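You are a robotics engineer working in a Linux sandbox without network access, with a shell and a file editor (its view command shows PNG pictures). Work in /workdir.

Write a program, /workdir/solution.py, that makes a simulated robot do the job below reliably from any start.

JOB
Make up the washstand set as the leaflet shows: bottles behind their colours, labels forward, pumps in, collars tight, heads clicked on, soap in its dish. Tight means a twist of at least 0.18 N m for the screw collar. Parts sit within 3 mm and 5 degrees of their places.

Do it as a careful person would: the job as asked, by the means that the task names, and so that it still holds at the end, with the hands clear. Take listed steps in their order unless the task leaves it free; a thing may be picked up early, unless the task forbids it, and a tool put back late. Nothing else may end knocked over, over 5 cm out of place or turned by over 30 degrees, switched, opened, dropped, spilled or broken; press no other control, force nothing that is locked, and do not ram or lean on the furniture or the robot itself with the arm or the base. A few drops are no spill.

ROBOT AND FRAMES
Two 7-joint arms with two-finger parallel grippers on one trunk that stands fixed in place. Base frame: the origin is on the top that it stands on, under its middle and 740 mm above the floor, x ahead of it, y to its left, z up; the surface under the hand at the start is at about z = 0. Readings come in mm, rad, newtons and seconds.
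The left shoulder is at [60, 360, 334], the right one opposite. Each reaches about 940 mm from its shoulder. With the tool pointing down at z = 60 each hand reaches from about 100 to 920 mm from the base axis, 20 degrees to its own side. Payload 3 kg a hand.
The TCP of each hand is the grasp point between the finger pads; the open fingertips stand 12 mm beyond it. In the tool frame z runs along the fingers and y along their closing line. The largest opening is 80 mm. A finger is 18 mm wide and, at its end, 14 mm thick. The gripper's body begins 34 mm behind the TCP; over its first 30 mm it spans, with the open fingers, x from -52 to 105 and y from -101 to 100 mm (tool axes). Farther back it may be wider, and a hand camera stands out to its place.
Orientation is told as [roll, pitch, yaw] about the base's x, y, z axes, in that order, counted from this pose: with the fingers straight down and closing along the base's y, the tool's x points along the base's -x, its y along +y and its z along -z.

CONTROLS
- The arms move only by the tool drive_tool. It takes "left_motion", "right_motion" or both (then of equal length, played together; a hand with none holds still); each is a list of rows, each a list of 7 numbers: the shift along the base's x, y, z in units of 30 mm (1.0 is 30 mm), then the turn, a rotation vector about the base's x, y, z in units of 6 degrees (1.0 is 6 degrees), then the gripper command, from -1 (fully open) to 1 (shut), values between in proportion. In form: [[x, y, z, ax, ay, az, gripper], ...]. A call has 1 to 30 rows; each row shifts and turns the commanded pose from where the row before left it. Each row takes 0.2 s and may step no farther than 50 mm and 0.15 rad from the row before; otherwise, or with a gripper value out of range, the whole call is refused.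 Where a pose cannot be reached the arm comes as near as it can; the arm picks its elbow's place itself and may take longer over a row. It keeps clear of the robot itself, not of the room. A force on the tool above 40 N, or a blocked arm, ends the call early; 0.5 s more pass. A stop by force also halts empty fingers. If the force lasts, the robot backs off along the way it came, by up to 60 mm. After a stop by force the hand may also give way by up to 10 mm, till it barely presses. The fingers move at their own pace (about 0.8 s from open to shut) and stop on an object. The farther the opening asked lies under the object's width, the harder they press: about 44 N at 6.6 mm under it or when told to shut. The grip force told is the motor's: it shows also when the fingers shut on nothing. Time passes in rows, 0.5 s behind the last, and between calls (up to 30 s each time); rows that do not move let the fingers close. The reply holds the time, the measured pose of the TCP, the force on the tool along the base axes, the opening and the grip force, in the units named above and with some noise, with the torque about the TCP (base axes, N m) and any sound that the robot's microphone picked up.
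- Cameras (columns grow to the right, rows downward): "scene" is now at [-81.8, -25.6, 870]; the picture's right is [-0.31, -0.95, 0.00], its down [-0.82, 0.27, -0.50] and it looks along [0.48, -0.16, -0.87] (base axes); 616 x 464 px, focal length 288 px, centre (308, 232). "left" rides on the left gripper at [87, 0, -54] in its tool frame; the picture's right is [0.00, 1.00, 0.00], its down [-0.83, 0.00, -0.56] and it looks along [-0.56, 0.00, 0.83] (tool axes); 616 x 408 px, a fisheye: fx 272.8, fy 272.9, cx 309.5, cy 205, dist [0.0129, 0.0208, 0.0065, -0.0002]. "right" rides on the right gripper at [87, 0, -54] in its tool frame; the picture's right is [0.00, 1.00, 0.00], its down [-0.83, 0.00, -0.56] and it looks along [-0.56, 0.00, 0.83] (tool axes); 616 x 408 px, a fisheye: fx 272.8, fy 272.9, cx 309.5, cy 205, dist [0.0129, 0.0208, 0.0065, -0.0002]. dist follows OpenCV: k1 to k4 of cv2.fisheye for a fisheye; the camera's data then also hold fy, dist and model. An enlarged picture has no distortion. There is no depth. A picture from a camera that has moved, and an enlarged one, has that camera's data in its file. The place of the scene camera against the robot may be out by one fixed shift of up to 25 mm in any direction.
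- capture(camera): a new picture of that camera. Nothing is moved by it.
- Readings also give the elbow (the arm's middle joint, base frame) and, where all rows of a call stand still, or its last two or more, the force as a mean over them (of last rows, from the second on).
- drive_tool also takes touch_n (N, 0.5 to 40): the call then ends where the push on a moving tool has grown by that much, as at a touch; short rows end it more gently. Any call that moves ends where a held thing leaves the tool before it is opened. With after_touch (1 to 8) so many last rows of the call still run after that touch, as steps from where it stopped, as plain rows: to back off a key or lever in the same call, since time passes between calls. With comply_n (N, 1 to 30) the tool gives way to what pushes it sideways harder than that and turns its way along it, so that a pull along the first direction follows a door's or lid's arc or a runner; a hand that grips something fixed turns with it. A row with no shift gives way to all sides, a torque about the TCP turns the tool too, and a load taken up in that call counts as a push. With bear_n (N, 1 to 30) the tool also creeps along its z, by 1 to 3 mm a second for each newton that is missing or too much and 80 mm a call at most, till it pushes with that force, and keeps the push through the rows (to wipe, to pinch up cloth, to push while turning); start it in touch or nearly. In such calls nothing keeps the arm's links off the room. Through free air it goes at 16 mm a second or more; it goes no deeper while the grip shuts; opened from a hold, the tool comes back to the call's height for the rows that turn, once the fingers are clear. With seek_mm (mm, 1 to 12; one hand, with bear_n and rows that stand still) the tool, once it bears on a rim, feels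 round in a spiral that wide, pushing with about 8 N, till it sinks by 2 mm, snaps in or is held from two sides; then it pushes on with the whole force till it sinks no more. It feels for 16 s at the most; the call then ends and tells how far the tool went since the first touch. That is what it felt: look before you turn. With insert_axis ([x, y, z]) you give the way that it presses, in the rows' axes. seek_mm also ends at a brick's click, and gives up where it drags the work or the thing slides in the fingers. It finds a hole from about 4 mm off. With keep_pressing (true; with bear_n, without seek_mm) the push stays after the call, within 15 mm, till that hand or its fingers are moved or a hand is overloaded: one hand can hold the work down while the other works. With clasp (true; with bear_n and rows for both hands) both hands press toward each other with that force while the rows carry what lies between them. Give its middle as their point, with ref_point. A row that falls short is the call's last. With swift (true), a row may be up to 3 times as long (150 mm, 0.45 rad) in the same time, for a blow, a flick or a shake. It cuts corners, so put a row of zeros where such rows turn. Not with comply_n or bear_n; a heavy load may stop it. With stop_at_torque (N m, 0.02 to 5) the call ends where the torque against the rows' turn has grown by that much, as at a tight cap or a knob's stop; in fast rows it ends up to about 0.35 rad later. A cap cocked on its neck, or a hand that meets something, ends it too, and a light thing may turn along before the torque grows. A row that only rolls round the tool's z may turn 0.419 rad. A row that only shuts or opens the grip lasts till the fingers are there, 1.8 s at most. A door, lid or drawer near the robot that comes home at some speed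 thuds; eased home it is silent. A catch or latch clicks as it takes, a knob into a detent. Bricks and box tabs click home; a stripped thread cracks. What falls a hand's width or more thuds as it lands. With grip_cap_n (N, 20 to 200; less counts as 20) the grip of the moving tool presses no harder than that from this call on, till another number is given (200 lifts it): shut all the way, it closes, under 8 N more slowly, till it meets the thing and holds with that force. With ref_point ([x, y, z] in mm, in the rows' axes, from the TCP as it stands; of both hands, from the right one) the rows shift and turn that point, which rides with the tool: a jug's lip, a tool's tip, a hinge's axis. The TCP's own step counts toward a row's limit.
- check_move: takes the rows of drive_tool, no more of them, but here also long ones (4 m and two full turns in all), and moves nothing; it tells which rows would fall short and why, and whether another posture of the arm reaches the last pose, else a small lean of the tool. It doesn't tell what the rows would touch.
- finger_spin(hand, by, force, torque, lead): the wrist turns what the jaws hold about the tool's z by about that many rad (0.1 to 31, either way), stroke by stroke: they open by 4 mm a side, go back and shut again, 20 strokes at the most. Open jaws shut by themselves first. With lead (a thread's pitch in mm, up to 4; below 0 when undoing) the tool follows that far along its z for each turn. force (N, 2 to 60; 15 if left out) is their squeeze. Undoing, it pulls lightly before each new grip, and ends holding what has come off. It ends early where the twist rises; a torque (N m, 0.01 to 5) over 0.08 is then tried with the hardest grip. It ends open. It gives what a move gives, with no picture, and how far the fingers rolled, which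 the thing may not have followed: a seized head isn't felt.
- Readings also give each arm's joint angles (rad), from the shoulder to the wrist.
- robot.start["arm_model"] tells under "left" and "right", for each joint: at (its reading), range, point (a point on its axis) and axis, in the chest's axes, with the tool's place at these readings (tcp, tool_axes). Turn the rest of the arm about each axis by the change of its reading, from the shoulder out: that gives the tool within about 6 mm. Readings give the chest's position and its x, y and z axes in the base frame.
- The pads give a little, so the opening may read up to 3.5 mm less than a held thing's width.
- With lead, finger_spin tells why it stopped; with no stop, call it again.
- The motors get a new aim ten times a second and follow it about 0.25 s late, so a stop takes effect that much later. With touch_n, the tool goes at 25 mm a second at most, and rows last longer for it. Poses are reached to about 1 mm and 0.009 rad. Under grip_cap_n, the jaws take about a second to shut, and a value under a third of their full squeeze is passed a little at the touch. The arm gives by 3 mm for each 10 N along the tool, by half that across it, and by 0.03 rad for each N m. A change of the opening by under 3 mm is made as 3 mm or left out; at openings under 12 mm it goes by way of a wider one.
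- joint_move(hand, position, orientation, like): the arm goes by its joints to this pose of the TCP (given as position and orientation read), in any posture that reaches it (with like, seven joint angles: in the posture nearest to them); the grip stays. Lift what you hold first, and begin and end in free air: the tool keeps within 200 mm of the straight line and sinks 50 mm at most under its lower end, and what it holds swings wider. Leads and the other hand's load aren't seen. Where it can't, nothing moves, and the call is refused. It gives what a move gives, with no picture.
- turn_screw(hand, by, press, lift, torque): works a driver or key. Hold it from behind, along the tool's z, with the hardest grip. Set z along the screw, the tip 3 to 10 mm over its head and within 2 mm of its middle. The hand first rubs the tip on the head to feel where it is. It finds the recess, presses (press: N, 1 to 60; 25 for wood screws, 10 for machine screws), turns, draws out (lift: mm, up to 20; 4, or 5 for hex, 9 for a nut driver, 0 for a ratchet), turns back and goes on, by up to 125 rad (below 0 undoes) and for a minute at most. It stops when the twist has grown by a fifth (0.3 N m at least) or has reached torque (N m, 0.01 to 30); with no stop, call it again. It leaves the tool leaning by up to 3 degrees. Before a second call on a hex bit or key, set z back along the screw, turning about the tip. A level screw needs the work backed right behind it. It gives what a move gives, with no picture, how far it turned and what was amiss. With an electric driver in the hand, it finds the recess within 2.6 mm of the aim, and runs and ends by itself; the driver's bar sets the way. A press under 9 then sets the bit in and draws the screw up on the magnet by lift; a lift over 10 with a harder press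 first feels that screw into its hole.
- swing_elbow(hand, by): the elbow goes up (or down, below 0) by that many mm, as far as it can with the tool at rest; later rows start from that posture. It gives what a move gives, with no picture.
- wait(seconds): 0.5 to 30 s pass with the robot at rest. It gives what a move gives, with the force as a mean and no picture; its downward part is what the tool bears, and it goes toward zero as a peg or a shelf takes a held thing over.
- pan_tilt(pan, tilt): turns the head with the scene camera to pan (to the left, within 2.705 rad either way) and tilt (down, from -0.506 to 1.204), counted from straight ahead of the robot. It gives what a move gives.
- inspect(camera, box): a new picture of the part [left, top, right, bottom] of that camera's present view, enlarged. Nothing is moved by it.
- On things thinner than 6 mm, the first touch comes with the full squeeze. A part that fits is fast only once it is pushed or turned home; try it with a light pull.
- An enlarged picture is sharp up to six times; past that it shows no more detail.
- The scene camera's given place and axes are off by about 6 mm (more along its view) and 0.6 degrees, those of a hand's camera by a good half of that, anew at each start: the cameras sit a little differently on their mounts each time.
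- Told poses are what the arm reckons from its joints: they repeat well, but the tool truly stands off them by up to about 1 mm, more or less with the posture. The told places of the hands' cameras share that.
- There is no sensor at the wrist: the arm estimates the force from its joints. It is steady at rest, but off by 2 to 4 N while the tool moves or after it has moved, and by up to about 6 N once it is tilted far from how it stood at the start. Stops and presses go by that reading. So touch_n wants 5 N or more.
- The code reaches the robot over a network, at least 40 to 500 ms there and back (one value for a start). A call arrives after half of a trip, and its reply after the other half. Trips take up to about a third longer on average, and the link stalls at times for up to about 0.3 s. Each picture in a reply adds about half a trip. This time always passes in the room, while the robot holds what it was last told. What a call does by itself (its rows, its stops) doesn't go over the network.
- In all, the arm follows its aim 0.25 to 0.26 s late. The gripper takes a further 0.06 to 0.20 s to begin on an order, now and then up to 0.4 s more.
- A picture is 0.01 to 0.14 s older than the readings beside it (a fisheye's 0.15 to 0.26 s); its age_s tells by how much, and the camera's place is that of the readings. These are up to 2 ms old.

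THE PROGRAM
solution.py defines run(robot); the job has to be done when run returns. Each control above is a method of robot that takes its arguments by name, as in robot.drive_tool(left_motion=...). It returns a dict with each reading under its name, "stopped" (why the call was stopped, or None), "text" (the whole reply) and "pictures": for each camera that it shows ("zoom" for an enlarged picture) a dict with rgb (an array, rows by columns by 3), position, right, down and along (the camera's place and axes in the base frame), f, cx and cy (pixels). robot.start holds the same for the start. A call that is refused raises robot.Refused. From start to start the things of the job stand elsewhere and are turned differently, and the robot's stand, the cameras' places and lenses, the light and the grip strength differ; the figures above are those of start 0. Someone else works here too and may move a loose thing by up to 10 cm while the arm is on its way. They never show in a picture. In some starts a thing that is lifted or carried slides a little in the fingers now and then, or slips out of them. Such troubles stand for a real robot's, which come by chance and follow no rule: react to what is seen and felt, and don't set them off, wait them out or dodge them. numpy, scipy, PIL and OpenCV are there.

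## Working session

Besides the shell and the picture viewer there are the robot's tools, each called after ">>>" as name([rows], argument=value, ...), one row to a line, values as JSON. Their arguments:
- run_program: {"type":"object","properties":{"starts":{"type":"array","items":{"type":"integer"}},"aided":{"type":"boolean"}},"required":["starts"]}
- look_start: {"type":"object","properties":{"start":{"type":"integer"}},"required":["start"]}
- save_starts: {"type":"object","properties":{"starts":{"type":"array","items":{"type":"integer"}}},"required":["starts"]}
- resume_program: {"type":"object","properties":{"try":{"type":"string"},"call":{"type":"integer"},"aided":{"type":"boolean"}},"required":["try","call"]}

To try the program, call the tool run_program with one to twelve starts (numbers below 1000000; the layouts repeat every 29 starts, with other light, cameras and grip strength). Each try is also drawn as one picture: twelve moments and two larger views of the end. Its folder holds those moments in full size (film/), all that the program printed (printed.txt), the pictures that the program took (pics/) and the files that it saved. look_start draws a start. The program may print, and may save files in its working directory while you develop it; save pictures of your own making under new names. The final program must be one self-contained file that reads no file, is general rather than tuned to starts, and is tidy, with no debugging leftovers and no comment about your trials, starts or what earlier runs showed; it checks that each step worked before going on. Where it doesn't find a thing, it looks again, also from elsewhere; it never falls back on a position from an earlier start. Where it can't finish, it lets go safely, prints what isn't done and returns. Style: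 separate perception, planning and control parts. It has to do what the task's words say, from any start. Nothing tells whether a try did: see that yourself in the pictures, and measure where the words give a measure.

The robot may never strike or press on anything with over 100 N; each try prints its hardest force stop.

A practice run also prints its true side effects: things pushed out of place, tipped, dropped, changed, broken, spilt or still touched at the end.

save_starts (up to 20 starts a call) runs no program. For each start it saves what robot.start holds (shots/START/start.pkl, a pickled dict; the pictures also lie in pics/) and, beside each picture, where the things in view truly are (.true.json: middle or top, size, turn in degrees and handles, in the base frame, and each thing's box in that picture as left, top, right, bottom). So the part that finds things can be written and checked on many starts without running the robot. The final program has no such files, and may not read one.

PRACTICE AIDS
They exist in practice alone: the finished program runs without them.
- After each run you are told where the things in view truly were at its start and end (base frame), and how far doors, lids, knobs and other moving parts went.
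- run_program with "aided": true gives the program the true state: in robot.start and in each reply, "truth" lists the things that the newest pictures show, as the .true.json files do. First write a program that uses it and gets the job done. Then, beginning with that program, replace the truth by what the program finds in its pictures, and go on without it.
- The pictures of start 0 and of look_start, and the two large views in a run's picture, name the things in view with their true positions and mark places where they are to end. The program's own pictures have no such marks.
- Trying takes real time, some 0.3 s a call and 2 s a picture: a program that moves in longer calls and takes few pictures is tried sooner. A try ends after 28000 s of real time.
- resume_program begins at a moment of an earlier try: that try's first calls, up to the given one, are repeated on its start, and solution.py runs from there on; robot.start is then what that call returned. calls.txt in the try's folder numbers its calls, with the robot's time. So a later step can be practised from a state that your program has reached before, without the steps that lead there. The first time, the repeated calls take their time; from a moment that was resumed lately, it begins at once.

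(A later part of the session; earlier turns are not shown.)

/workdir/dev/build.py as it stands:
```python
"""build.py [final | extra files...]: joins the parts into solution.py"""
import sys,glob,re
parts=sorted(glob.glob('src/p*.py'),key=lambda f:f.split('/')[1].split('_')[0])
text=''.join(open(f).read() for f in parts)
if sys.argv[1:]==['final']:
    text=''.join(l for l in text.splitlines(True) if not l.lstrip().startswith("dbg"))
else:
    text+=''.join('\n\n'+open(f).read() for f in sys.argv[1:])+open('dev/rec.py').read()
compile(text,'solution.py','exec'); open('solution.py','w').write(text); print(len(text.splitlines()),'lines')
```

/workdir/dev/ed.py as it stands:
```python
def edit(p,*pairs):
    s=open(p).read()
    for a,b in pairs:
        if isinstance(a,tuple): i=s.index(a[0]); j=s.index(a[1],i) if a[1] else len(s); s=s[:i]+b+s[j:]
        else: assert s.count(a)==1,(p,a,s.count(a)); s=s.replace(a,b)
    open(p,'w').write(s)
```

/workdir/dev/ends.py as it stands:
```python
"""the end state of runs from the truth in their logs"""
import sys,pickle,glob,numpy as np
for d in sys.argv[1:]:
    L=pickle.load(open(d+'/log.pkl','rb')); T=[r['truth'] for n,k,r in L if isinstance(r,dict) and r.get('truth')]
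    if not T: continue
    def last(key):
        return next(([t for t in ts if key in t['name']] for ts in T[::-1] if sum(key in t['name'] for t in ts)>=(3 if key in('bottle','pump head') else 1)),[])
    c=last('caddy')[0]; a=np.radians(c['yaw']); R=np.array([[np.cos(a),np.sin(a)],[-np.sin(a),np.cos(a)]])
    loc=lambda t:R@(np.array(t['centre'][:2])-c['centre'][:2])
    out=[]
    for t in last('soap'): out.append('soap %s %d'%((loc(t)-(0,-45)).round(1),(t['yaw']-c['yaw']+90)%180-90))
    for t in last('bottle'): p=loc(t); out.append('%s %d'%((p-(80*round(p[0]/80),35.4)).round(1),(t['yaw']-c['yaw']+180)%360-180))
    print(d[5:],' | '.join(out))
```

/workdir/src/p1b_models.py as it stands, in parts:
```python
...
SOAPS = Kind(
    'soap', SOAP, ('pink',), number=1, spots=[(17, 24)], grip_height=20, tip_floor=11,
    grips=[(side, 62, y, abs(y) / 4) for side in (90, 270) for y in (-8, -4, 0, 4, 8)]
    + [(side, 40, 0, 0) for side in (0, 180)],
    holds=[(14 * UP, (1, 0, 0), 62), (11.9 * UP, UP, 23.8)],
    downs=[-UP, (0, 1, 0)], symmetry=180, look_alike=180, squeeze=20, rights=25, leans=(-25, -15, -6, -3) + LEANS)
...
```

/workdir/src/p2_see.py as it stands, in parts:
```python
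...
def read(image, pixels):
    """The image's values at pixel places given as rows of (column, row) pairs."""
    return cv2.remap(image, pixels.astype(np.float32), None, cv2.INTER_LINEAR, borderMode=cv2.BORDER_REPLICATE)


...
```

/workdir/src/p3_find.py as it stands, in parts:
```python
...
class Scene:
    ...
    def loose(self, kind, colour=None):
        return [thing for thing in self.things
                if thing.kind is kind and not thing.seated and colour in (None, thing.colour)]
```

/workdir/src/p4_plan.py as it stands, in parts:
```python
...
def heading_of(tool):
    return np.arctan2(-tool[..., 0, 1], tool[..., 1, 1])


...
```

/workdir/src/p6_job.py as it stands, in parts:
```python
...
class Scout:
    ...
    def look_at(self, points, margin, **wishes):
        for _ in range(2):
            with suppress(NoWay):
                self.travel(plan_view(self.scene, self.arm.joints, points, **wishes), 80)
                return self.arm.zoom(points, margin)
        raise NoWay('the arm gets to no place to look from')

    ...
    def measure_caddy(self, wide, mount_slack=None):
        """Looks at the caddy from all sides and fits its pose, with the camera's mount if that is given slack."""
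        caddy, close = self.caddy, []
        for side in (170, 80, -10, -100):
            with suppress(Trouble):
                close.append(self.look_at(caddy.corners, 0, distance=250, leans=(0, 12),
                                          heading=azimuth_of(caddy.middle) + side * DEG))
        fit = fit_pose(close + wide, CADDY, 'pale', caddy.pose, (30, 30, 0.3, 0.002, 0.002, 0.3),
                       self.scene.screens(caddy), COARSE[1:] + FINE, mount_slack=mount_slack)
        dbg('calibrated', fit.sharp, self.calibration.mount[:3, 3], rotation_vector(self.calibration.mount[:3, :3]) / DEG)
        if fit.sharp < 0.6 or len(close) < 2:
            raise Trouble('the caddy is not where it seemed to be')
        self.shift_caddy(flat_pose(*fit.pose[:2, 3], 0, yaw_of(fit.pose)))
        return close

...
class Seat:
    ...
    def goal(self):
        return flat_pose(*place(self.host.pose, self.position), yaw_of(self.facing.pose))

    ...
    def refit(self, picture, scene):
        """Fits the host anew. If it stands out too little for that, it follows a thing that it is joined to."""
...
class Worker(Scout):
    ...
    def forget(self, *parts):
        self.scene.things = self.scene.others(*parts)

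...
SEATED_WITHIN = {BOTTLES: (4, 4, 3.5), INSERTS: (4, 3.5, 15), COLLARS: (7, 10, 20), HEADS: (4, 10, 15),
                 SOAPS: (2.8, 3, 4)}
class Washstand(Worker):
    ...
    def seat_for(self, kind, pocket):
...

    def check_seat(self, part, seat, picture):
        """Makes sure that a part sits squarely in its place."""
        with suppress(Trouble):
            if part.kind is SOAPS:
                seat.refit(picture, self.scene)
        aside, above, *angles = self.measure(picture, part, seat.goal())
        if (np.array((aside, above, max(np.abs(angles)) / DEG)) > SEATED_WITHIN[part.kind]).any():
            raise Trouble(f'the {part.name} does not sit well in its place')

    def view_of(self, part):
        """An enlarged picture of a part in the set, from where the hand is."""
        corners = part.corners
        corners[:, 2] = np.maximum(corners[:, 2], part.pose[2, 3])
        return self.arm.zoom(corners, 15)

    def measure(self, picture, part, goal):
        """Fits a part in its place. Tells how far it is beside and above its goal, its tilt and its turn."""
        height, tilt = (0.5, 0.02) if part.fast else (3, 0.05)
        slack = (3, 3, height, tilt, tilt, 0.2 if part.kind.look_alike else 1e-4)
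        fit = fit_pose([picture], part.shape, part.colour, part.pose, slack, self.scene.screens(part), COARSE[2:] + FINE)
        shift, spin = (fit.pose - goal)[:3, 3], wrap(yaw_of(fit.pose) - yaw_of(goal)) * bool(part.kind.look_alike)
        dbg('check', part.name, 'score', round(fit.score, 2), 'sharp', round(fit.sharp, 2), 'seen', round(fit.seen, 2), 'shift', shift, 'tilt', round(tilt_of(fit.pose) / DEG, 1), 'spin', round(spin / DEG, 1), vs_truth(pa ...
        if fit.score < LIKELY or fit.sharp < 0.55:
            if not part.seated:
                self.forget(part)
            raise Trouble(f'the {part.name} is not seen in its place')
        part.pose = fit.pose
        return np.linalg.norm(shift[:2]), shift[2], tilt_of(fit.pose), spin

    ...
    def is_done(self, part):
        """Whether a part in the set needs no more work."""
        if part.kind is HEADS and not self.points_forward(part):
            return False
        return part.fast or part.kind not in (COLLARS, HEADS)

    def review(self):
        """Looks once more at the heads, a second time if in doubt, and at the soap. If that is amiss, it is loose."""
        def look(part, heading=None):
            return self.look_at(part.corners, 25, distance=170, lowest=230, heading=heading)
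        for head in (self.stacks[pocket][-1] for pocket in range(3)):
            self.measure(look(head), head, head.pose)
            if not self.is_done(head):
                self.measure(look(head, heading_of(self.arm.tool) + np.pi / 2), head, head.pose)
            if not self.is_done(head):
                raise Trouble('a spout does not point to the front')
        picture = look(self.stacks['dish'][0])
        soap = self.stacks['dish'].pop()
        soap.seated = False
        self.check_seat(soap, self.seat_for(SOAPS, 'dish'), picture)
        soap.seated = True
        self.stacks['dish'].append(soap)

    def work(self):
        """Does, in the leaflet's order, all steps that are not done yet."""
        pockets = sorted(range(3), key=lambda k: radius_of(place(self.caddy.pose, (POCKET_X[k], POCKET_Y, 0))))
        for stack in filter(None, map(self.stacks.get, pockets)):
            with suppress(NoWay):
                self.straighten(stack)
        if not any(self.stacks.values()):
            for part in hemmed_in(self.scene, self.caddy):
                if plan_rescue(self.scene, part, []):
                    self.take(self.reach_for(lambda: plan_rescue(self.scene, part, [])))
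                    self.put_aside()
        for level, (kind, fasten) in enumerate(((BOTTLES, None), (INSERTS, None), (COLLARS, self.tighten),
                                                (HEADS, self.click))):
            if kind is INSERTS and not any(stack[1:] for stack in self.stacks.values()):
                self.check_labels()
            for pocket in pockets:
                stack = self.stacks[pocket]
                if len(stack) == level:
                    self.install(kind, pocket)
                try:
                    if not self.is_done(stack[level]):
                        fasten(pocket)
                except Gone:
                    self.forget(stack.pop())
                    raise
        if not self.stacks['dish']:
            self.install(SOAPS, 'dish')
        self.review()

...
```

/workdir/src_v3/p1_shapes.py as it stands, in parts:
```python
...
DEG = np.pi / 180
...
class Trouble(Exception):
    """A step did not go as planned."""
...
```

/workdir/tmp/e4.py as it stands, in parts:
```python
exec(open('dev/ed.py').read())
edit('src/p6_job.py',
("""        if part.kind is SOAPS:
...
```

```bash
cd /workdir; for s in 64 44 36 61; do echo "== $s"; grep "press from\|PUSH\|TROUBLE\|check head\|leant\|== soap\|check soap" runs/033_start$s/dbg.txt | sed 's/  */ /g; s/score.*shift/shift/' | cut -c1-150; done
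```

```text
== 64
[501] check head shift [-0.61 -0.11 8.92] tilt 0.6 spin 0.3 |err [ 0.2 0.3 -0. ] yaw 0.3 tilt 0.6/1
[506] press from -0.2 lean 0
[517] PUSH SNAP cmd [ -2.4 -3. -22. ] moved [ 0. 0.3 -7.7] F [-0.5, 1.1, 29.9] head z 159.0 tilt 2 lean 0
[518] PUSH - cmd [ -2.4 -3.3 -24. ] moved [ 0.1 0.5 -8.4] F [-1.5, 1.2, 33.8] head z 158.0 tilt 2 lean 0
[522] check head shift [-0.55 0.22 -0.74] tilt 0.9 spin -0.5 |err [-0.3 0.4 0.2] yaw -0.5 tilt 0.9/2
[544] check head shift [ 0.64 -0.63 4.92] tilt 1.5 spin 0.7 |err [-1.1 -0.9 -0.3] yaw -0.4 tilt 1.5/1
[550] press from 1.1 lean 0
[556] PUSH SNAP cmd [ -1.5 -1.4 -12. ] moved [ 0. 0.3 -4.6] F [1.9, 0.7, 18.3] head z 160.0 tilt 0 lean 0
[561] check head shift [ 0.42 0.67 -0.34] tilt 1.1 spin 0.6 |err [-0.2 -0.1 -0.2] yaw -0.4 tilt 1.1/0
[582] check head shift [ 0.24 -0.6 6.87] tilt 0.9 spin 0.5 |err [-0.3 -0. -0.1] yaw -0.5 tilt 0.9/2
[588] press from 0.3 lean 0
[595] PUSH SNAP cmd [ -2. -1.2 -14. ] moved [ 0.1 0.1 -6.2] F [-0.7, -0.8, 18.4] head z 159.0 tilt 1 lean 0
[600] check head shift [ 0.05 0.4 -0.56] tilt 1.3 spin 0.4 |err [-0.8 -0.6 -0.4] yaw -0.6 tilt 1.3/0
[600] == soap cost 9.2 lean 15 t 1135.9 
[623] check soap shift [0.88 0.96 0.46] tilt 0.4 spin 0.4 |err [-0.1 -0.7 0.2] yaw 0.4 tilt 0.4/0
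[630] check head shift [0.07 0.87 0.01] tilt 1.4 spin 1.4 |err [-0.1 0.9 0. ] yaw 0.9 tilt 1.4/1
[632] check head shift [ 0.18 0.43 -0.17] tilt 0.5 spin 0.5 |err [-0.1 0.2 -0.5] yaw 0.0 tilt 0.5/0
[634] check head shift [0.03 0.81 0.13] tilt 0.6 spin 0.7 |err [-0.8 -0. -0.4] yaw 0.1 tilt 0.6/0
[636] check soap shift [0.59 1.34 2.33] tilt 4.1 spin 2.2 |err [-0.7 -0.5 2.1] yaw 2.0 tilt 4.1/0
[636] TROUBLE the soap does not sit well in its place
[658] == soap cost 12.4 lean 10 t 1226.3 
[679] check soap shift [ 0.76 -0.74 -0.09] tilt 0.5 spin 0.2 |err [-0.9 -0.9 -0.3] yaw 0.3 tilt 0.5/0
[684] check head shift [ 0.55 -2.08 -0.37] tilt 0.7 spin -0.9 |err [ 0.1 -0.9 -0.2] yaw -0.1 tilt 0.7/1
[686] check head shift [ 0.19 -2.17 -0.25] tilt 0.2 spin -0.5 |err [-0.1 -1.8 -0.7] yaw -0.5 tilt 0.2/0
[688] check head shift [ 0.54 -2.4 -0.18] tilt 0.5 spin -0.5 |err [-0.5 -2.2 -0.6] yaw -0.4 tilt 0.5/0
[690] check soap shift [ 0.88 -1.35 1.19] tilt 0.2 spin 0.4 |err [-1. -1.1 1. ] yaw 0.1 tilt 0.2/0
== 44
[661] check head shift [-0.48 0.78 6.52] tilt 1.5 spin -1.9 |err [-0.3 1.7 0.7] yaw -0.0 tilt 1.5/2
[667] press from -0.5 lean 20
[673] PUSH SNAP cmd [ -1.6 -1. -12. ] moved [-0.1 0.5 -5.7] F [-0.8, -1.5, 17.6] head z 160.0 tilt 4 lean 20
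[678] check head shift [ 0.29 -0.23 0.32] tilt 1.1 spin -3.1 |err [-0.3 0.5 -0.6] yaw -1.2 tilt 1.1/3
[678] TROUBLE the spout does not point to the front
[706] check head shift [ 0.8 -0.17 -0.06] tilt 0.5 spin 1.1 |err [0.2 0.1 0.2] yaw 0.0 tilt 0.5/3
[707] check head shift [ 0.83 -0.01 -0.14] tilt 0.5 spin 1.0 |err [ 0.2 0.3 -0.1] yaw -0.1 tilt 0.5/3
[729] check head shift [ 0.26 -0.32 6.43] tilt 0.4 spin 0.1 |err [-0.7 0.9 0.5] yaw 0.0 tilt 0.4/1
[734] press from -0.4 lean 10
[738] PUSH SNAP cmd [ -2.12 -1.3 -11.55] moved [-0.8 -0.3 -6.1] F [0.9, 1.2, 17.1] head z 159.0 tilt 2 lean 10
[743] check head shift [-0.34 -0.07 0.02] tilt 2.4 spin 1.3 |err [-0.3 -0. 0.2] yaw 1.2 tilt 2.4/3
[761] check head shift [0.26 0.57 8.22] tilt 1.7 spin 0.1 |err [-0.4 2.4 -0.1] yaw 0.0 tilt 1.7/1
[766] press from -1.2 lean 0
[772] PUSH SNAP cmd [ -2.2 -0.38 -14.79] moved [ 0.2 0.1 -6.8] F [-1.0, 3.1, 19.4] head z 159.0 tilt 1 lean 0
[777] check head shift [-0.06 -0.82 0.14] tilt 1.2 spin 0.6 |err [-1. 0.7 0. ] yaw 0.5 tilt 1.2/1
[777] == soap cost 18.3 lean 15 t 1366.9 
[804] check soap shift [-1.03 1.17 0.11] tilt 0.3 spin 0.1 |err [0.1 0.7 0.4] yaw -0.0 tilt 0.3/0
[811] check head shift [-0.18 -0.38 -0.13] tilt 0.7 spin -0.2 |err [ 0. 0. -0.2] yaw -0.3 tilt 0.7/1
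[813] check head shift [ 0.72 -0.24 -0.34] tilt 2.1 spin -1.2 |err [ 0.1 0.8 -0.1] yaw -0.0 tilt 2.1/2
[815] check head shift [ 0.47 -0.57 -0.32] tilt 0.5 spin -0.3 |err [-0.7 0.3 -0.2] yaw 0.2 tilt 0.5/1
[817] check soap shift [-0.99 1.04 0.41] tilt 0.2 spin 0.1 |err [ 0.2 -0.2 0.8] yaw -0.0 tilt 0.2/0
== 36
[515] check head shift [1.05 0.2 6.39] tilt 2.2 spin -0.1 |err [ 0.9 -0.4 -0.1] yaw 0.2 tilt 2.2/3
[520] press from -0.4 lean 10
[526] PUSH SNAP cmd [ -2.1 -0.5 -12. ] moved [ 0.4 0. -5.4] F [-0.1, -2.5, 15.9] head z 159.0 tilt 4 lean 10
[531] check head shift [-1.24 0.97 0.47] tilt 2.5 spin -0.9 |err [-0.2 0.5 0.3] yaw -0.6 tilt 2.5/3
[556] check head shift [-0.87 -0.23 6.47] tilt 0.5 spin -0.1 |err [ 0.5 -0.1 0.6] yaw 0.2 tilt 0.5/1
[562] press from -0.2 lean 0
[569] PUSH SNAP cmd [ -1. -1.3 -14. ] moved [ 0.2 0.2 -6.5] F [1.2, -0.7, 17.6] head z 159.0 tilt 0 lean 0
[574] check head shift [-0.94 1.35 -0.35] tilt 1.4 spin 0.1 |err [-0.2 1.3 -0.2] yaw 0.4 tilt 1.4/0
[597] check head shift [ 0.69 -0.52 6.05] tilt 0.4 spin 0.2 |err [ 0.4 -0.2 1.1] yaw -0.5 tilt 0.4/1
[602] press from -0.2 lean 0
[607] PUSH SNAP cmd [ -0.9 -0.6 -10. ] moved [ 0.4 0.2 -4.7] F [-0.4, -2.2, 12.9] head z 160.0 tilt 1 lean 0
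[612] check head shift [-0.44 1.67 -0.03] tilt 1.4 spin 0.4 |err [0.3 1.5 0.1] yaw -0.3 tilt 1.4/0
[612] == soap cost 8.5 lean 6 t 1088.0 
[632] check soap shift [-1.59 -0.34 -0.07] tilt 0.4 spin 0.2 |err [-0.5 1.4 0.4] yaw -0.5 tilt 0.4/0
[636] check head shift [-0.25 -1.57 0.35] tilt 1.2 spin -0.5 |err [-0.1 0.2 0.2] yaw -0.8 tilt 1.2/0
[638] check head shift [ 0.24 -1.5 0.36] tilt 1.2 spin -0.5 |err [0. 0. 0.] yaw -0.1 tilt 1.2/0
[640] check head shift [-0.56 -1.26 0.02] tilt 2.4 spin 0.6 |err [-0.8 -0.8 0.4] yaw 0.0 tilt 2.4/1
[642] check soap shift [-1.11 0.07 0.59] tilt 0.7 spin 0.1 |err [1. 0.9 1.1] yaw -0.5 tilt 0.7/0
== 61
[25] TROUBLE the caddy is not where it seemed to be
[617] check head shift [-0.25 -0.94 7.37] tilt 0.3 spin -0.0 |err [-1.8 -0.3 0.4] yaw 0.6 tilt 0.3/1
[623] press from -1.1 lean 20
[629] PUSH SNAP cmd [ -0.8 -1.7 -12. ] moved [-0.2 -0.4 -6.3] F [0.3, -0.4, 16.0] head z 159.0 tilt 3 lean 20
[634] check head shift [1.52 2.47 0.11] tilt 1.1 spin -1.0 |err [0.1 1.3 0.9] yaw -0.3 tilt 1.1/5
[653] check head shift [-0.63 -1.36 6.09] tilt 1.1 spin 0.2 |err [-1.6 -0.4 -0.1] yaw -0.1 tilt 1.1/1
[659] press from -0.7 lean 10
[665] PUSH SNAP cmd [ -1.3 -0.4 -12. ] moved [ 0.1 0.1 -5.7] F [0.7, -0.8, 16.7] head z 159.0 tilt 3 lean 10
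[670] check head shift [ 0.93 1.45 -0.69] tilt 1.3 spin -0.0 |err [-0.3 -0.3 0.4] yaw -0.4 tilt 1.3/3
[688] check head shift [0.23 0.24 6.99] tilt 0.3 spin -0.2 |err [-1.6 0.1 1. ] yaw -0.6 tilt 0.3/0
[693] press from -1.0 lean 0
[699] PUSH SNAP cmd [ -1.8 -0.8 -12. ] moved [-0.2 -0.1 -5.8] F [-0.4, 0.3, 12.7] head z 159.0 tilt 1 lean 0
[704] check head shift [ 0.16 0.82 -0.31] tilt 0.3 spin -0.6 |err [-1.2 0.8 -0.3] yaw -1.0 tilt 0.3/0
[704] == soap cost 8.7 lean 6 t 1200.9 
[723] check soap shift [-0.34 -0.25 0.22] tilt 0.7 spin -0.1 |err [-0.1 0.4 0.3] yaw -0.5 tilt 0.7/0
[727] check head shift [ 1.05 -1.15 -0.11] tilt 0.3 spin 1.3 |err [-0.4 -0.3 -0.4] yaw 0.4 tilt 0.3/0
[729] check head shift [-0.46 0.96 -0.12] tilt 1.3 spin -0.2 |err [-0.8 0.6 -0.8] yaw -0.6 tilt 1.3/2
[731] check head shift [-1.52 -1.96 0.1 ] tilt 1.9 spin 0.7 |err [-1.5 -0.4 0.8] yaw 0.4 tilt 1.9/2
[733] check soap shift [ 0.26 -0.8 1.05] tilt 0.3 spin 0.1 |err [-0.3 -0.1 1.2] yaw -0.3 tilt 0.3/0
```

```bash
cd /workdir; cat > tmp/e5.py <<'EOF'
exec(open('dev/ed.py').read())
edit('src/p6_job.py',
(("    def check_seat(self","    def view_of(self"),'''    def check_seat(self, part, seat, picture):
        """Makes sure that a part sits squarely in its place, in doubt by a second look. Unseen, it is forgotten."""
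        def offsets(picture):
            with suppress(Trouble):
                if part.kind is SOAPS:
                    seat.refit(picture, self.scene)
            with suppress(Trouble):
                aside, above, *angles = self.measure(picture, part, seat.goal())
                return max(np.array((aside, above, max(np.abs(angles)) / DEG)) / SEATED_WITHIN[part.kind])
            return np.inf
        if offsets(picture) > 1:
            offset = offsets(self.look_over(part, crosswise=True))
            if np.isinf(offset):
                self.forget(part)
            if offset > 1:
                raise Trouble(f'the {part.name} does not sit well in its place')

    def look_over(self, part, crosswise=False):
        """An enlarged picture of a part in the set from high above; if asked, across the present way of looking."""
        heading = heading_of(self.arm.tool) + np.pi / 2 if crosswise else None
        return self.look_at(part.corners, 25, distance=170, lowest=230, heading=heading)

'''),
("""            if not part.seated:
                self.forget(part)
            raise Trouble(f'the {part.name} is not seen in its place')
""","""            raise Trouble(f'the {part.name} is not seen in its place')
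"""),
(("    def review(self):","    def work(self):"),'''    def review(self):
        """Looks once more at the heads, in doubt twice, and at the soap. A soap that is amiss counts as loose."""
        for head in (self.stacks[pocket][-1] for pocket in range(3)):
            with suppress(Trouble):
                self.measure(self.look_over(head), head, head.pose)
                if self.is_done(head):
                    continue
            self.measure(self.look_over(head, crosswise=True), head, head.pose)
            if not self.is_done(head):
                raise Trouble('a spout does not point to the front')
        dish = self.stacks['dish']
        picture, soap = self.look_over(dish[0]), dish.pop()
        soap.seated = False
        self.check_seat(soap, self.seat_for(SOAPS, 'dish'), picture)
        soap.seated = True
        dish.append(soap)

'''))
EOF
python3 tmp/e5.py; grep -n "TROUBLE the caddy is not" -B8 -A12 runs/033_start61/dbg.txt | grep -v scene: | cut -c1-170; python3 dev/ends.py runs/033_* | cut -c1-250; grep -c "caddy is not where it seemed" runs/0[23]*/dbg.txt | grep -v ":0"
```

```text
1-[16] leaflet 0.73
2-[16] caddy 0.7
3-[16] stand 0.79
4-[25] calibrated 0.509090909090909 [-2.24 -0.72 -1.09] [-0.38  0.54  0.12]
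5:[25] TROUBLE the caddy is not where it seemed to be
6-[40] leaflet 0.69
7-[40] caddy 0.69
8-[40] stand 0.82
9-[49] calibrated 0.9588441330998249 [1.68 1.27 8.94] [-0.07 -0.27 -0.36]
10-[51] pumps [1.0, 1.0, 0.99]
11-[55] spot yellow 0 [204. 160.  60.] bottle 1.0 1.0 1.0 0 |err [-0.9 -0.2 -0.1] yaw 90.0 tilt 0.1/0
12-[55] label [nan nan nan nan] None
13-[57] label [ 0. nan nan  1.] 3
14-[59] spot green 0 [128.  48.  60.] bottle 0.91 0.86 1.0 0 |err [-0.5  0.4 -0.7] yaw 90.2 tilt 0.1/0
15-[59] label [ 0. nan nan nan] None
16-[62] label [ 0.  0.  0. nan] 3
17-[64] spot purple 0 [292.  72.  60.] bottle 0.85 0.94 1.0 0 |err [-0.3 -0.4 -0.6] yaw 0.6 tilt 0.2/0
033_start36 soap [ 1.1 -1. ] 1 | [-1.1 -0.7] -1 | [ 0.5 -1.3] 0 | [-1.   0.6] 0
033_start44 soap [-0.9  0.8] 0 | [0.3 0.1] 2 | [ 1.6 -1.2] 0 | [ 0.8 -0.7] 0
033_start61 soap [0.3 0.4] 1 | [-1.5 -1.5] -1 | [-0.7 -0.2] 0 | [-0.6 -0.2] -1
033_start64 soap [ 1.1 -0.8] 0 | [-0.  -0.3] 0 | [ 1.  -0.2] 0 | [-0.2 -0.3] -1
runs/029_start31/dbg.txt:1
runs/033_start61/dbg.txt:1
```

```bash
cd /workdir; grep -h "calibrated" runs/02[4-9]*/dbg.txt runs/03*/dbg.txt | awk '{printf "%.2f ", $3}' | tr ' ' '\n' | sort -n | tr '\n' ' '; python3 dev/build.py dev/truth.py; cat dev/sum.py | head -30
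```

```text
0.50 0.51 0.88 0.89 0.89 0.90 0.90 0.90 0.91 0.91 0.91 0.91 0.92 0.92 0.92 0.92 0.92 0.93 0.93 0.93 0.93 0.93 0.93 0.93 0.93 0.93 0.93 0.93 0.93 0.93 0.93 0.93 0.93 0.93 0.94 0.94 0.94 0.94 0.94 0.94 0.94 0.94 0.94 0.95 0.95 0.95 0.95 0.95 0.96 0.96 0.96 0.96 0.96 0.96 0.96 0.96 0.96 0.96 0.97 0.97 0.97 2644 lines
"""sum.py run: mishaps and troubles in short"""
import sys,glob,re
for d in sorted(glob.glob(f'runs/{int(sys.argv[1]):03d}_*')):
    t=open(d+'/printed.txt').read(); print(d[9:],'|',' / '.join(l.replace('Mishap: ','')[:60] for l in t.splitlines() if not l.startswith('calls'))[:400])
```

```bash
cd /workdir; python3 - <<'EOF'
exec(open('dev/ed.py').read())
edit('src/p6_job.py',("        if fit.sharp < 0.6 or len(close) < 2:\n","        if fit.sharp < max(0.6, 0.8 - 0.05 * self.sweeps) or len(close) < 2:\n"))
EOF
python3 dev/build.py dev/truth.py; rm -rf src_v4; cp -r src src_v4
```

```text
2644 lines
```

>>> run_program(starts=[87,88,89,90,91,92,93,94,95,96], aided=true)

```text
start 87: the program ran to its end; ended at 1352 s after 626 calls; force stops 0; side effects: none; picture: runs/034_start87/film.png
truly, at the start (base frame, mm): cement caddy middle [432.0, -274.0, 18.0], turned 50.0 degrees; yellow pump bottle middle [255.0, 68.0, 57.0], turned 28.0 degrees; pump insert middle [614.0, -295.0, 89.0], turned -46.0 degrees; green pump bottle middle [140.0, 29.0, 57.0], turned -28.0 degrees; pump insert middle [656.0, -338.0, 89.0], turned -46.0 degrees; purple pump bottle middle [329.0, -16.0, 57.0], turned -161.0 degrees; pump insert middle [698.0, -381.0, 89.0], turned -46.0 degrees; pink soap cake middle [115.0, -130.0, 12.0], turned 127.0 degrees; screw collar middle [402.0, -482.0, 9.0], turned -61.0 degrees; pump head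 middle [535.0, -356.0, 20.0], turned 24.0 degrees; screw collar middle [458.0, -516.0, 9.0], turned -18.0 degrees; pump head middle [583.0, -405.0, 20.0], turned 138.0 degrees; screw collar middle [487.0, -596.0, 9.0], turned -19.0 degrees; pump head middle [629.0, -447.0, 20.0], turned 138.0 degrees; washstand set leaflet middle [560.0, 8.0, 133.0], turned -51.0 degrees; peg board middle [575.0, -414.0, 8.0], turned -42.0 degrees
truly, at the end (base frame, mm): cement caddy middle [432.0, -274.0, 18.0], turned 50.0 degrees; yellow pump bottle middle [354.0, -314.0, 69.0], turned 50.0 degrees; pump insert middle [405.0, -252.0, 89.0], turned -131.0 degrees; green pump bottle middle [405.0, -252.0, 69.0], turned 50.0 degrees; pump insert middle [456.0, -189.0, 89.0], turned 123.0 degrees; purple pump bottle middle [456.0, -189.0, 69.0], turned 49.0 degrees; pump insert middle [354.0, -313.0, 89.0], turned 64.0 degrees; pink soap cake middle [466.0, -302.0, 24.0], turned -130.0 degrees; screw collar middle [354.0, -314.0, 121.0], turned 48.0 degrees; pump head middle [466.0, -197.0, 159.0], turned 53.0 degrees; screw collar middle [456.0, -189.0, 121.0], turned -102.0 degrees; pump head middle [414.0, -260.0, 159.0], turned 49.0 degrees; screw collar middle [405.0, -252.0, 121.0], turned 50.0 degrees; pump head middle [363.0, -321.0, 159.0], turned 50.0 degrees; pump stand middle [656.0, -338.0, 62.0], turned -46.0 degrees; peg board middle [575.0, -414.0, 8.0], turned -42.0 degrees
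The washstand set is made up.
calls 626 pictures 96 cpu 56

start 88: the program ran to its end; ended at 1042 s after 603 calls; force stops 0; side effects: none; picture: runs/034_start88/film.png
truly, at the start (base frame, mm): cement caddy middle [378.0, -187.0, 18.0], turned 27.0 degrees; yellow pump bottle middle [247.0, 101.0, 57.0], turned -62.0 degrees; pump insert middle [612.0, -267.0, 89.0], turned -35.0 degrees; green pump bottle middle [156.0, -37.0, 57.0], turned -53.0 degrees; pump insert middle [661.0, -301.0, 89.0], turned -35.0 degrees; purple pump bottle middle [189.0, -136.0, 57.0], turned -20.0 degrees; pump insert middle [710.0, -336.0, 89.0], turned -35.0 degrees; pink soap cake middle [320.0, 25.0, 12.0], turned 50.0 degrees; screw collar middle [313.0, -449.0, 9.0], turned -108.0 degrees; pump head middle [528.0, -325.0, 20.0], turned 131.0 degrees; screw collar middle [392.0, -540.0, 9.0], turned -61.0 degrees; pump head middle [569.0, -371.0, 20.0], turned 131.0 degrees; screw collar middle [539.0, -556.0, 9.0], turned -19.0 degrees; pump head middle [610.0, -418.0, 20.0], turned 131.0 degrees; washstand set leaflet middle [590.0, 36.0, 133.0], turned -41.0 degrees; peg board middle [560.0, -379.0, 8.0], turned -49.0 degrees
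truly, at the end (base frame, mm): cement caddy middle [379.0, -187.0, 18.0], turned 27.0 degrees; yellow pump bottle middle [292.0, -192.0, 69.0], turned 27.0 degrees; pump insert middle [434.0, -120.0, 89.0], turned 16.0 degrees; green pump bottle middle [363.0, -156.0, 69.0], turned 27.0 degrees; pump insert middle [363.0, -156.0, 89.0], turned -62.0 degrees; purple pump bottle middle [434.0, -120.0, 69.0], turned 27.0 degrees; pump insert middle [291.0, -192.0, 89.0], turned 56.0 degrees; pink soap cake middle [399.0, -226.0, 24.0], turned -153.0 degrees; screw collar middle [434.0, -120.0, 121.0], turned -151.0 degrees; pump head middle [297.0, -202.0, 159.0], turned 27.0 degrees; screw collar middle [292.0, -192.0, 121.0], turned 164.0 degrees; pump head middle [368.0, -167.0, 159.0], turned 27.0 degrees; screw collar middle [363.0, -156.0, 121.0], turned 29.0 degrees; pump head middle [439.0, -131.0, 159.0], turned 27.0 degrees; washstand set leaflet middle [590.0, 36.0, 133.0], turned -41.0 degrees; pump stand middle [661.0, -301.0, 62.0], turned -35.0 degrees
The washstand set is made up.
calls 603 pictures 94 cpu 46

start 89: the program ran to its end; ended at 1003 s after 561 calls; force stops 0; side effects: none; picture: runs/034_start89/film.png
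truly, at the start (base frame, mm): cement caddy middle [397.0, -240.0, 18.0], turned -176.0 degrees; yellow pump bottle middle [214.0, 63.0, 57.0], turned -174.0 degrees; pump insert middle [647.0, -322.0, 89.0], turned -51.0 degrees; green pump bottle middle [101.0, -58.0, 57.0], turned 8.0 degrees; pump insert middle [685.0, -368.0, 89.0], turned -51.0 degrees; purple pump bottle middle [357.0, 0.0, 57.0], turned -139.0 degrees; pump insert middle [723.0, -414.0, 89.0], turned -51.0 degrees; pink soap cake middle [170.0, -133.0, 12.0], turned -139.0 degrees; screw collar middle [331.0, -430.0, 9.0], turned -67.0 degrees; pump head middle [551.0, -377.0, 20.0], turned 135.0 degrees; screw collar middle [523.0, -485.0, 9.0], turned -28.0 degrees; pump head middle [595.0, -421.0, 20.0], turned 135.0 degrees; screw collar middle [426.0, -549.0, 9.0], turned -28.0 degrees; pump head middle [639.0, -464.0, 20.0], turned 135.0 degrees; washstand set leaflet middle [607.0, 13.0, 133.0], turned -42.0 degrees; peg board middle [587.0, -429.0, 8.0], turned -45.0 degrees
truly, at the end (base frame, mm): cement caddy middle [397.0, -240.0, 18.0], turned -176.0 degrees; yellow pump bottle middle [480.0, -268.0, 69.0], turned -175.0 degrees; pump insert middle [321.0, -282.0, 89.0], turned 161.0 degrees; green pump bottle middle [400.0, -274.0, 69.0], turned -176.0 degrees; pump insert middle [480.0, -268.0, 89.0], turned 158.0 degrees; purple pump bottle middle [320.0, -282.0, 69.0], turned -175.0 degrees; pump insert middle [401.0, -274.0, 89.0], turned 169.0 degrees; pink soap cake middle [393.0, -195.0, 24.0], turned -175.0 degrees; screw collar middle [480.0, -268.0, 121.0], turned 124.0 degrees; pump head middle [479.0, -257.0, 159.0], turned -175.0 degrees; screw collar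 middle [400.0, -274.0, 121.0], turned -170.0 degrees; pump head middle [320.0, -270.0, 159.0], turned -176.0 degrees; screw collar middle [320.0, -282.0, 121.0], turned 12.0 degrees; pump head middle [400.0, -262.0, 159.0], turned -176.0 degrees; washstand set leaflet middle [607.0, 13.0, 133.0], turned -42.0 degrees; peg board middle [586.0, -428.0, 8.0], turned -45.0 degrees
The washstand set is made up.
calls 561 pictures 89 cpu 51

start 90: the program ran to its end; ended at 1311 s after 675 calls; force stops 0; side effects: none; picture: runs/034_start90/film.png
truly, at the start (base frame, mm): cement caddy middle [284.0, -171.0, 18.0], turned 164.0 degrees; yellow pump bottle middle [204.0, 154.0, 57.0], turned -43.0 degrees; pump insert middle [527.0, -245.0, 89.0], turned -32.0 degrees; green pump bottle middle [103.0, 84.0, 57.0], turned -64.0 degrees; pump insert middle [579.0, -276.0, 89.0], turned -32.0 degrees; purple pump bottle middle [302.0, 74.0, 57.0], turned 15.0 degrees; pump insert middle [630.0, -308.0, 89.0], turned -32.0 degrees; pink soap cake middle [396.0, -26.0, 12.0], turned 147.0 degrees; screw collar middle [375.0, -393.0, 9.0], turned -28.0 degrees; pump head middle [441.0, -300.0, 20.0], turned 134.0 degrees; screw collar middle [340.0, -472.0, 9.0], turned -48.0 degrees; pump head middle [484.0, -344.0, 20.0], turned 134.0 degrees; screw collar middle [435.0, -438.0, 9.0], turned -102.0 degrees; pump head middle [531.0, -396.0, 20.0], turned -35.0 degrees; washstand set leaflet middle [527.0, 77.0, 133.0], turned -48.0 degrees; pump stand middle [579.0, -276.0, 62.0], turned -32.0 degrees
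truly, at the end (base frame, mm): cement caddy middle [285.0, -171.0, 18.0], turned 164.0 degrees; yellow pump bottle middle [352.0, -226.0, 69.0], turned 164.0 degrees; pump insert middle [352.0, -225.0, 89.0], turned -21.0 degrees; green pump bottle middle [275.0, -205.0, 69.0], turned 163.0 degrees; pump insert middle [275.0, -205.0, 89.0], turned 14.0 degrees; purple pump bottle middle [198.0, -183.0, 69.0], turned 163.0 degrees; pump insert middle [198.0, -182.0, 89.0], turned 39.0 degrees; pink soap cake middle [297.0, -129.0, 24.0], turned -16.0 degrees; screw collar middle [275.0, -205.0, 121.0], turned -147.0 degrees; pump head middle [355.0, -214.0, 159.0], turned 165.0 degrees; screw collar middle [352.0, -226.0, 121.0], turned 123.0 degrees; pump head middle [278.0, -194.0, 159.0], turned 165.0 degrees; screw collar middle [198.0, -183.0, 121.0], turned 153.0 degrees; pump head middle [201.0, -171.0, 159.0], turned 165.0 degrees; washstand set leaflet middle [527.0, 77.0, 133.0], turned -48.0 degrees; peg board middle [476.0, -353.0, 8.0], turned -46.0 degrees
The washstand set is made up.
calls 675 pictures 98 cpu 55

start 91: the program ran to its end; ended at 1025 s after 611 calls; force stops 0; side effects: none; picture: runs/034_start91/film.png
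truly, at the start (base frame, mm): cement caddy middle [440.0, -195.0, 18.0], turned 178.0 degrees; yellow pump bottle middle [279.0, 30.0, 57.0], turned 137.0 degrees; pump insert middle [648.0, -320.0, 89.0], turned -57.0 degrees; green pump bottle middle [118.0, 23.0, 57.0], turned -15.0 degrees; pump insert middle [681.0, -371.0, 89.0], turned -57.0 degrees; purple pump bottle middle [207.0, -147.0, 57.0], turned 176.0 degrees; pump insert middle [714.0, -421.0, 89.0], turned -57.0 degrees; pink soap cake middle [321.0, -388.0, 12.0], turned 165.0 degrees; screw collar middle [444.0, -477.0, 9.0], turned -42.0 degrees; pump head middle [556.0, -424.0, 20.0], turned 166.0 degrees; screw collar middle [354.0, -480.0, 9.0], turned -43.0 degrees; pump head middle [599.0, -471.0, 20.0], turned -84.0 degrees; screw collar middle [503.0, -526.0, 9.0], turned -84.0 degrees; pump head middle [647.0, -507.0, 20.0], turned 132.0 degrees; washstand set leaflet middle [594.0, 47.0, 133.0], turned -45.0 degrees; pump stand middle [681.0, -371.0, 62.0], turned -57.0 degrees
truly, at the end (base frame, mm): cement caddy middle [440.0, -195.0, 18.0], turned 178.0 degrees; yellow pump bottle middle [519.0, -232.0, 69.0], turned 177.0 degrees; pump insert middle [519.0, -232.0, 89.0], turned 20.0 degrees; green pump bottle middle [439.0, -229.0, 69.0], turned 178.0 degrees; pump insert middle [439.0, -229.0, 89.0], turned -167.0 degrees; purple pump bottle middle [360.0, -228.0, 69.0], turned 178.0 degrees; pump insert middle [360.0, -227.0, 89.0], turned -168.0 degrees; pink soap cake middle [441.0, -151.0, 24.0], turned -2.0 degrees; screw collar middle [519.0, -232.0, 121.0], turned -40.0 degrees; pump head middle [360.0, -216.0, 159.0], turned 178.0 degrees; screw collar middle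 [360.0, -228.0, 121.0], turned -55.0 degrees; pump head middle [440.0, -217.0, 159.0], turned 178.0 degrees; screw collar middle [439.0, -229.0, 121.0], turned 151.0 degrees; pump head middle [520.0, -220.0, 159.0], turned 178.0 degrees; washstand set leaflet middle [594.0, 47.0, 133.0], turned -45.0 degrees; pump stand middle [681.0, -371.0, 62.0], turned -57.0 degrees
The washstand set is made up.
calls 611 pictures 94 cpu 54

start 92: the program ran to its end; ended at 1026 s after 579 calls; force stops 0; side effects: none; picture: runs/034_start92/film.png
truly, at the start (base frame, mm): cement caddy middle [383.0, -258.0, 18.0], turned 128.0 degrees; yellow pump bottle middle [162.0, -81.0, 57.0], turned -35.0 degrees; pump insert middle [639.0, -345.0, 89.0], turned -36.0 degrees; green pump bottle middle [100.0, -158.0, 57.0], turned -37.0 degrees; pump insert middle [687.0, -381.0, 89.0], turned -36.0 degrees; purple pump bottle middle [275.0, -95.0, 57.0], turned -54.0 degrees; pump insert middle [735.0, -417.0, 89.0], turned -36.0 degrees; pink soap cake middle [362.0, 103.0, 12.0], turned -155.0 degrees; screw collar middle [374.0, -486.0, 9.0], turned -25.0 degrees; pump head middle [572.0, -390.0, 20.0], turned 40.0 degrees; screw collar middle [498.0, -458.0, 9.0], turned 91.0 degrees; pump head middle [603.0, -454.0, 20.0], turned -134.0 degrees; screw collar middle [482.0, -569.0, 9.0], turned -14.0 degrees; pump head middle [654.0, -490.0, 20.0], turned 129.0 degrees; washstand set leaflet middle [609.0, -36.0, 133.0], turned -44.0 degrees; peg board middle [606.0, -449.0, 8.0], turned -51.0 degrees
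truly, at the end (base frame, mm): cement caddy middle [383.0, -258.0, 18.0], turned 128.0 degrees; yellow pump bottle middle [405.0, -342.0, 69.0], turned 128.0 degrees; pump insert middle [404.0, -342.0, 89.0], turned 146.0 degrees; green pump bottle middle [355.0, -279.0, 69.0], turned 127.0 degrees; pump insert middle [306.0, -216.0, 89.0], turned 43.0 degrees; purple pump bottle middle [306.0, -216.0, 69.0], turned 128.0 degrees; pump insert middle [355.0, -279.0, 89.0], turned 56.0 degrees; pink soap cake middle [417.0, -230.0, 24.0], turned 128.0 degrees; screw collar middle [355.0, -279.0, 121.0], turned -153.0 degrees; pump head middle [364.0, -272.0, 159.0], turned 128.0 degrees; screw collar middle [405.0, -342.0, 121.0], turned -62.0 degrees; pump head middle [413.0, -335.0, 159.0], turned 130.0 degrees; screw collar middle [306.0, -216.0, 121.0], turned 40.0 degrees; pump head middle [315.0, -209.0, 159.0], turned 129.0 degrees; washstand set leaflet middle [609.0, -36.0, 133.0], turned -44.0 degrees; pump stand middle [687.0, -381.0, 62.0], turned -36.0 degrees
The washstand set is made up.
calls 579 pictures 91 cpu 56

start 93: the program ran to its end; ended at 1396 s after 616 calls; force stops 0; side effects: none; picture: runs/034_start93/film.png
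truly, at the start (base frame, mm): cement caddy middle [366.0, -91.0, 18.0], turned -33.0 degrees; yellow pump bottle middle [243.0, 93.0, 57.0], turned 62.0 degrees; pump insert middle [570.0, -198.0, 89.0], turned -16.0 degrees; green pump bottle middle [75.0, 140.0, 57.0], turned -41.0 degrees; pump insert middle [627.0, -215.0, 89.0], turned -16.0 degrees; purple pump bottle middle [79.0, -70.0, 57.0], turned -57.0 degrees; pump insert middle [685.0, -231.0, 89.0], turned -16.0 degrees; pink soap cake middle [250.0, -175.0, 12.0], turned 130.0 degrees; screw collar middle [323.0, -281.0, 9.0], turned -73.0 degrees; pump head middle [497.0, -319.0, 20.0], turned 122.0 degrees; screw collar middle [385.0, -317.0, 9.0], turned -17.0 degrees; pump head middle [529.0, -372.0, 20.0], turned 122.0 degrees; screw collar middle [412.0, -504.0, 9.0], turned -46.0 degrees; pump head middle [562.0, -424.0, 20.0], turned 122.0 degrees; washstand set leaflet middle [485.0, 135.0, 133.0], turned -48.0 degrees; peg board middle [519.0, -378.0, 8.0], turned -58.0 degrees
truly, at the end (base frame, mm): cement caddy middle [366.0, -91.0, 18.0], turned -33.0 degrees; yellow pump bottle middle [318.0, -19.0, 69.0], turned -34.0 degrees; pump insert middle [386.0, -61.0, 89.0], turned -51.0 degrees; green pump bottle middle [386.0, -61.0, 69.0], turned -33.0 degrees; pump insert middle [318.0, -18.0, 89.0], turned 178.0 degrees; purple pump bottle middle [453.0, -105.0, 69.0], turned -33.0 degrees; pump insert middle [453.0, -104.0, 89.0], turned 111.0 degrees; pink soap cake middle [342.0, -128.0, 24.0], turned -33.0 degrees; screw collar middle [453.0, -105.0, 121.0], turned 141.0 degrees; pump head middle [380.0, -71.0, 159.0], turned -33.0 degrees; screw collar middle [386.0,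 -61.0, 121.0], turned 110.0 degrees; pump head middle [447.0, -114.0, 159.0], turned -32.0 degrees; screw collar middle [318.0, -19.0, 121.0], turned -25.0 degrees; pump head middle [312.0, -28.0, 159.0], turned -33.0 degrees; washstand set leaflet middle [485.0, 135.0, 133.0], turned -48.0 degrees; pump stand middle [627.0, -215.0, 62.0], turned -16.0 degrees
The washstand set is made up.
calls 616 pictures 97 cpu 161

start 94: the program ran to its end; ended at 1141 s after 594 calls; force stops 0; side effects: none; picture: runs/034_start94/film.png
truly, at the start (base frame, mm): cement caddy middle [341.0, -159.0, 18.0], turned -139.0 degrees; yellow pump bottle middle [273.0, 32.0, 57.0], turned -23.0 degrees; pump insert middle [572.0, -248.0, 89.0], turned -52.0 degrees; green pump bottle middle [68.0, -128.0, 57.0], turned -15.0 degrees; pump insert middle [609.0, -295.0, 89.0], turned -52.0 degrees; purple pump bottle middle [217.0, -80.0, 57.0], turned -44.0 degrees; pump insert middle [646.0, -342.0, 89.0], turned -52.0 degrees; pink soap cake middle [419.0, -320.0, 12.0], turned 55.0 degrees; screw collar middle [379.0, -412.0, 9.0], turned -44.0 degrees; pump head middle [534.0, -399.0, 20.0], turned 135.0 degrees; screw collar middle [479.0, -355.0, 9.0], turned -6.0 degrees; pump head middle [577.0, -443.0, 20.0], turned 135.0 degrees; screw collar middle [415.0, -525.0, 9.0], turned -53.0 degrees; pump head middle [621.0, -487.0, 20.0], turned 135.0 degrees; washstand set leaflet middle [588.0, 50.0, 133.0], turned -41.0 degrees; pump stand middle [609.0, -295.0, 62.0], turned -52.0 degrees
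truly, at the end (base frame, mm): cement caddy middle [341.0, -159.0, 18.0], turned -139.0 degrees; yellow pump bottle middle [425.0, -132.0, 69.0], turned -139.0 degrees; pump insert middle [365.0, -185.0, 89.0], turned -145.0 degrees; green pump bottle middle [364.0, -185.0, 69.0], turned -139.0 degrees; pump insert middle [424.0, -133.0, 89.0], turned 120.0 degrees; purple pump bottle middle [304.0, -238.0, 69.0], turned -139.0 degrees; pump insert middle [305.0, -238.0, 89.0], turned -32.0 degrees; pink soap cake middle [311.0, -126.0, 24.0], turned -138.0 degrees; screw collar middle [304.0, -238.0, 121.0], turned 152.0 degrees; pump head middle [417.0, -124.0, 159.0], turned -138.0 degrees; screw collar middle [364.0, -185.0, 121.0], turned 28.0 degrees; pump head middle [357.0, -176.0, 159.0], turned -138.0 degrees; screw collar middle [425.0, -132.0, 121.0], turned 174.0 degrees; pump head middle [297.0, -229.0, 159.0], turned -138.0 degrees; washstand set leaflet middle [588.0, 50.0, 133.0], turned -41.0 degrees; pump stand middle [609.0, -295.0, 62.0], turned -52.0 degrees
The washstand set is made up.
calls 594 pictures 94 cpu 87

start 95: the program ran to its end; ended at 1202 s after 671 calls; force stops 0; side effects: none; picture: runs/034_start95/film.png
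truly, at the start (base frame, mm): cement caddy middle [399.0, -265.0, 18.0], turned 134.0 degrees; yellow pump bottle middle [165.0, 41.0, 57.0], turned -137.0 degrees; pump insert middle [642.0, -301.0, 89.0], turned -51.0 degrees; green pump bottle middle [189.0, -133.0, 57.0], turned 73.0 degrees; pump insert middle [680.0, -348.0, 89.0], turned -51.0 degrees; purple pump bottle middle [301.0, -38.0, 57.0], turned 81.0 degrees; pump insert middle [718.0, -394.0, 89.0], turned -51.0 degrees; pink soap cake middle [264.0, -430.0, 12.0], turned 133.0 degrees; screw collar middle [421.0, -468.0, 9.0], turned -28.0 degrees; pump head middle [556.0, -377.0, 20.0], turned 136.0 degrees; screw collar middle [475.0, -447.0, 9.0], turned -45.0 degrees; pump head middle [600.0, -420.0, 20.0], turned 136.0 degrees; screw collar middle [397.0, -523.0, 9.0], turned -52.0 degrees; pump head middle [560.0, -553.0, 12.0], turned -51.0 degrees; washstand set leaflet middle [519.0, 35.0, 133.0], turned -28.0 degrees; peg board middle [592.0, -428.0, 8.0], turned -44.0 degrees
truly, at the end (base frame, mm): cement caddy middle [399.0, -265.0, 18.0], turned 134.0 degrees; yellow pump bottle middle [430.0, -346.0, 69.0], turned 133.0 degrees; pump insert middle [430.0, -345.0, 89.0], turned 171.0 degrees; green pump bottle middle [374.0, -289.0, 69.0], turned 133.0 degrees; pump insert middle [375.0, -289.0, 89.0], turned -24.0 degrees; purple pump bottle middle [318.0, -232.0, 69.0], turned 134.0 degrees; pump insert middle [318.0, -232.0, 89.0], turned 50.0 degrees; pink soap cake middle [430.0, -233.0, 24.0], turned 134.0 degrees; screw collar middle [374.0, -289.0, 121.0], turned -105.0 degrees; pump head middle [438.0, -337.0, 159.0], turned 135.0 degrees; screw collar middle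 [318.0, -232.0, 121.0], turned 149.0 degrees; pump head middle [383.0, -281.0, 159.0], turned 134.0 degrees; screw collar middle [430.0, -346.0, 121.0], turned 100.0 degrees; pump head middle [327.0, -224.0, 159.0], turned 134.0 degrees; washstand set leaflet middle [519.0, 35.0, 133.0], turned -28.0 degrees; pump stand middle [680.0, -348.0, 62.0], turned -51.0 degrees
Mishap: the hand did not get down to the green bottle.
Mishap: the hand did not get down to the green bottle.
The washstand set is made up.
calls 671 pictures 113 cpu 60

start 96: the program ran to its end; ended at 1293 s after 808 calls; force stops 0; side effects: none; picture: runs/034_start96/film.png
truly, at the start (base frame, mm): cement caddy middle [426.0, -170.0, 18.0], turned 45.0 degrees; yellow pump bottle middle [284.0, 53.0, 57.0], turned -33.0 degrees; pump insert middle [607.0, -298.0, 89.0], turned -51.0 degrees; green pump bottle middle [121.0, -74.0, 57.0], turned 163.0 degrees; pump insert middle [645.0, -345.0, 89.0], turned -51.0 degrees; purple pump bottle middle [270.0, -108.0, 57.0], turned 31.0 degrees; pump insert middle [683.0, -391.0, 89.0], turned -51.0 degrees; pink soap cake middle [206.0, -207.0, 12.0], turned 143.0 degrees; screw collar middle [379.0, -388.0, 9.0], turned -41.0 degrees; pump head middle [536.0, -396.0, 20.0], turned 139.0 degrees; screw collar middle [435.0, -417.0, 9.0], turned -62.0 degrees; pump head middle [583.0, -437.0, 20.0], turned 139.0 degrees; screw collar middle [528.0, -493.0, 9.0], turned -156.0 degrees; pump head middle [629.0, -478.0, 20.0], turned 139.0 degrees; washstand set leaflet middle [582.0, 26.0, 133.0], turned -48.0 degrees; pump stand middle [645.0, -345.0, 62.0], turned -51.0 degrees
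truly, at the end (base frame, mm): cement caddy middle [426.0, -170.0, 18.0], turned 45.0 degrees; yellow pump bottle middle [345.0, -201.0, 69.0], turned 45.0 degrees; pump insert middle [345.0, -202.0, 89.0], turned -87.0 degrees; green pump bottle middle [401.0, -144.0, 69.0], turned 45.0 degrees; pump insert middle [458.0, -89.0, 89.0], turned 72.0 degrees; purple pump bottle middle [458.0, -89.0, 69.0], turned 45.0 degrees; pump insert middle [401.0, -144.0, 89.0], turned -160.0 degrees; pink soap cake middle [457.0, -200.0, 24.0], turned 45.0 degrees; screw collar middle [401.0, -144.0, 121.0], turned -118.0 degrees; pump head middle [354.0, -210.0, 159.0], turned 46.0 degrees; screw collar middle [345.0, -201.0, 121.0], turned -15.0 degrees; pump head middle [409.0, -153.0, 159.0], turned 43.0 degrees; screw collar middle [458.0, -89.0, 121.0], turned -150.0 degrees; pump head middle [467.0, -97.0, 159.0], turned 45.0 degrees; pump stand middle [645.0, -345.0, 62.0], turned -51.0 degrees; washstand set leaflet middle [582.0, 26.0, 133.0], turned -48.0 degrees
Mishap: a spout does not point to the front.
Mishap: the spout does not point to the front.
The washstand set is made up.
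calls 808 pictures 132 cpu 68
```

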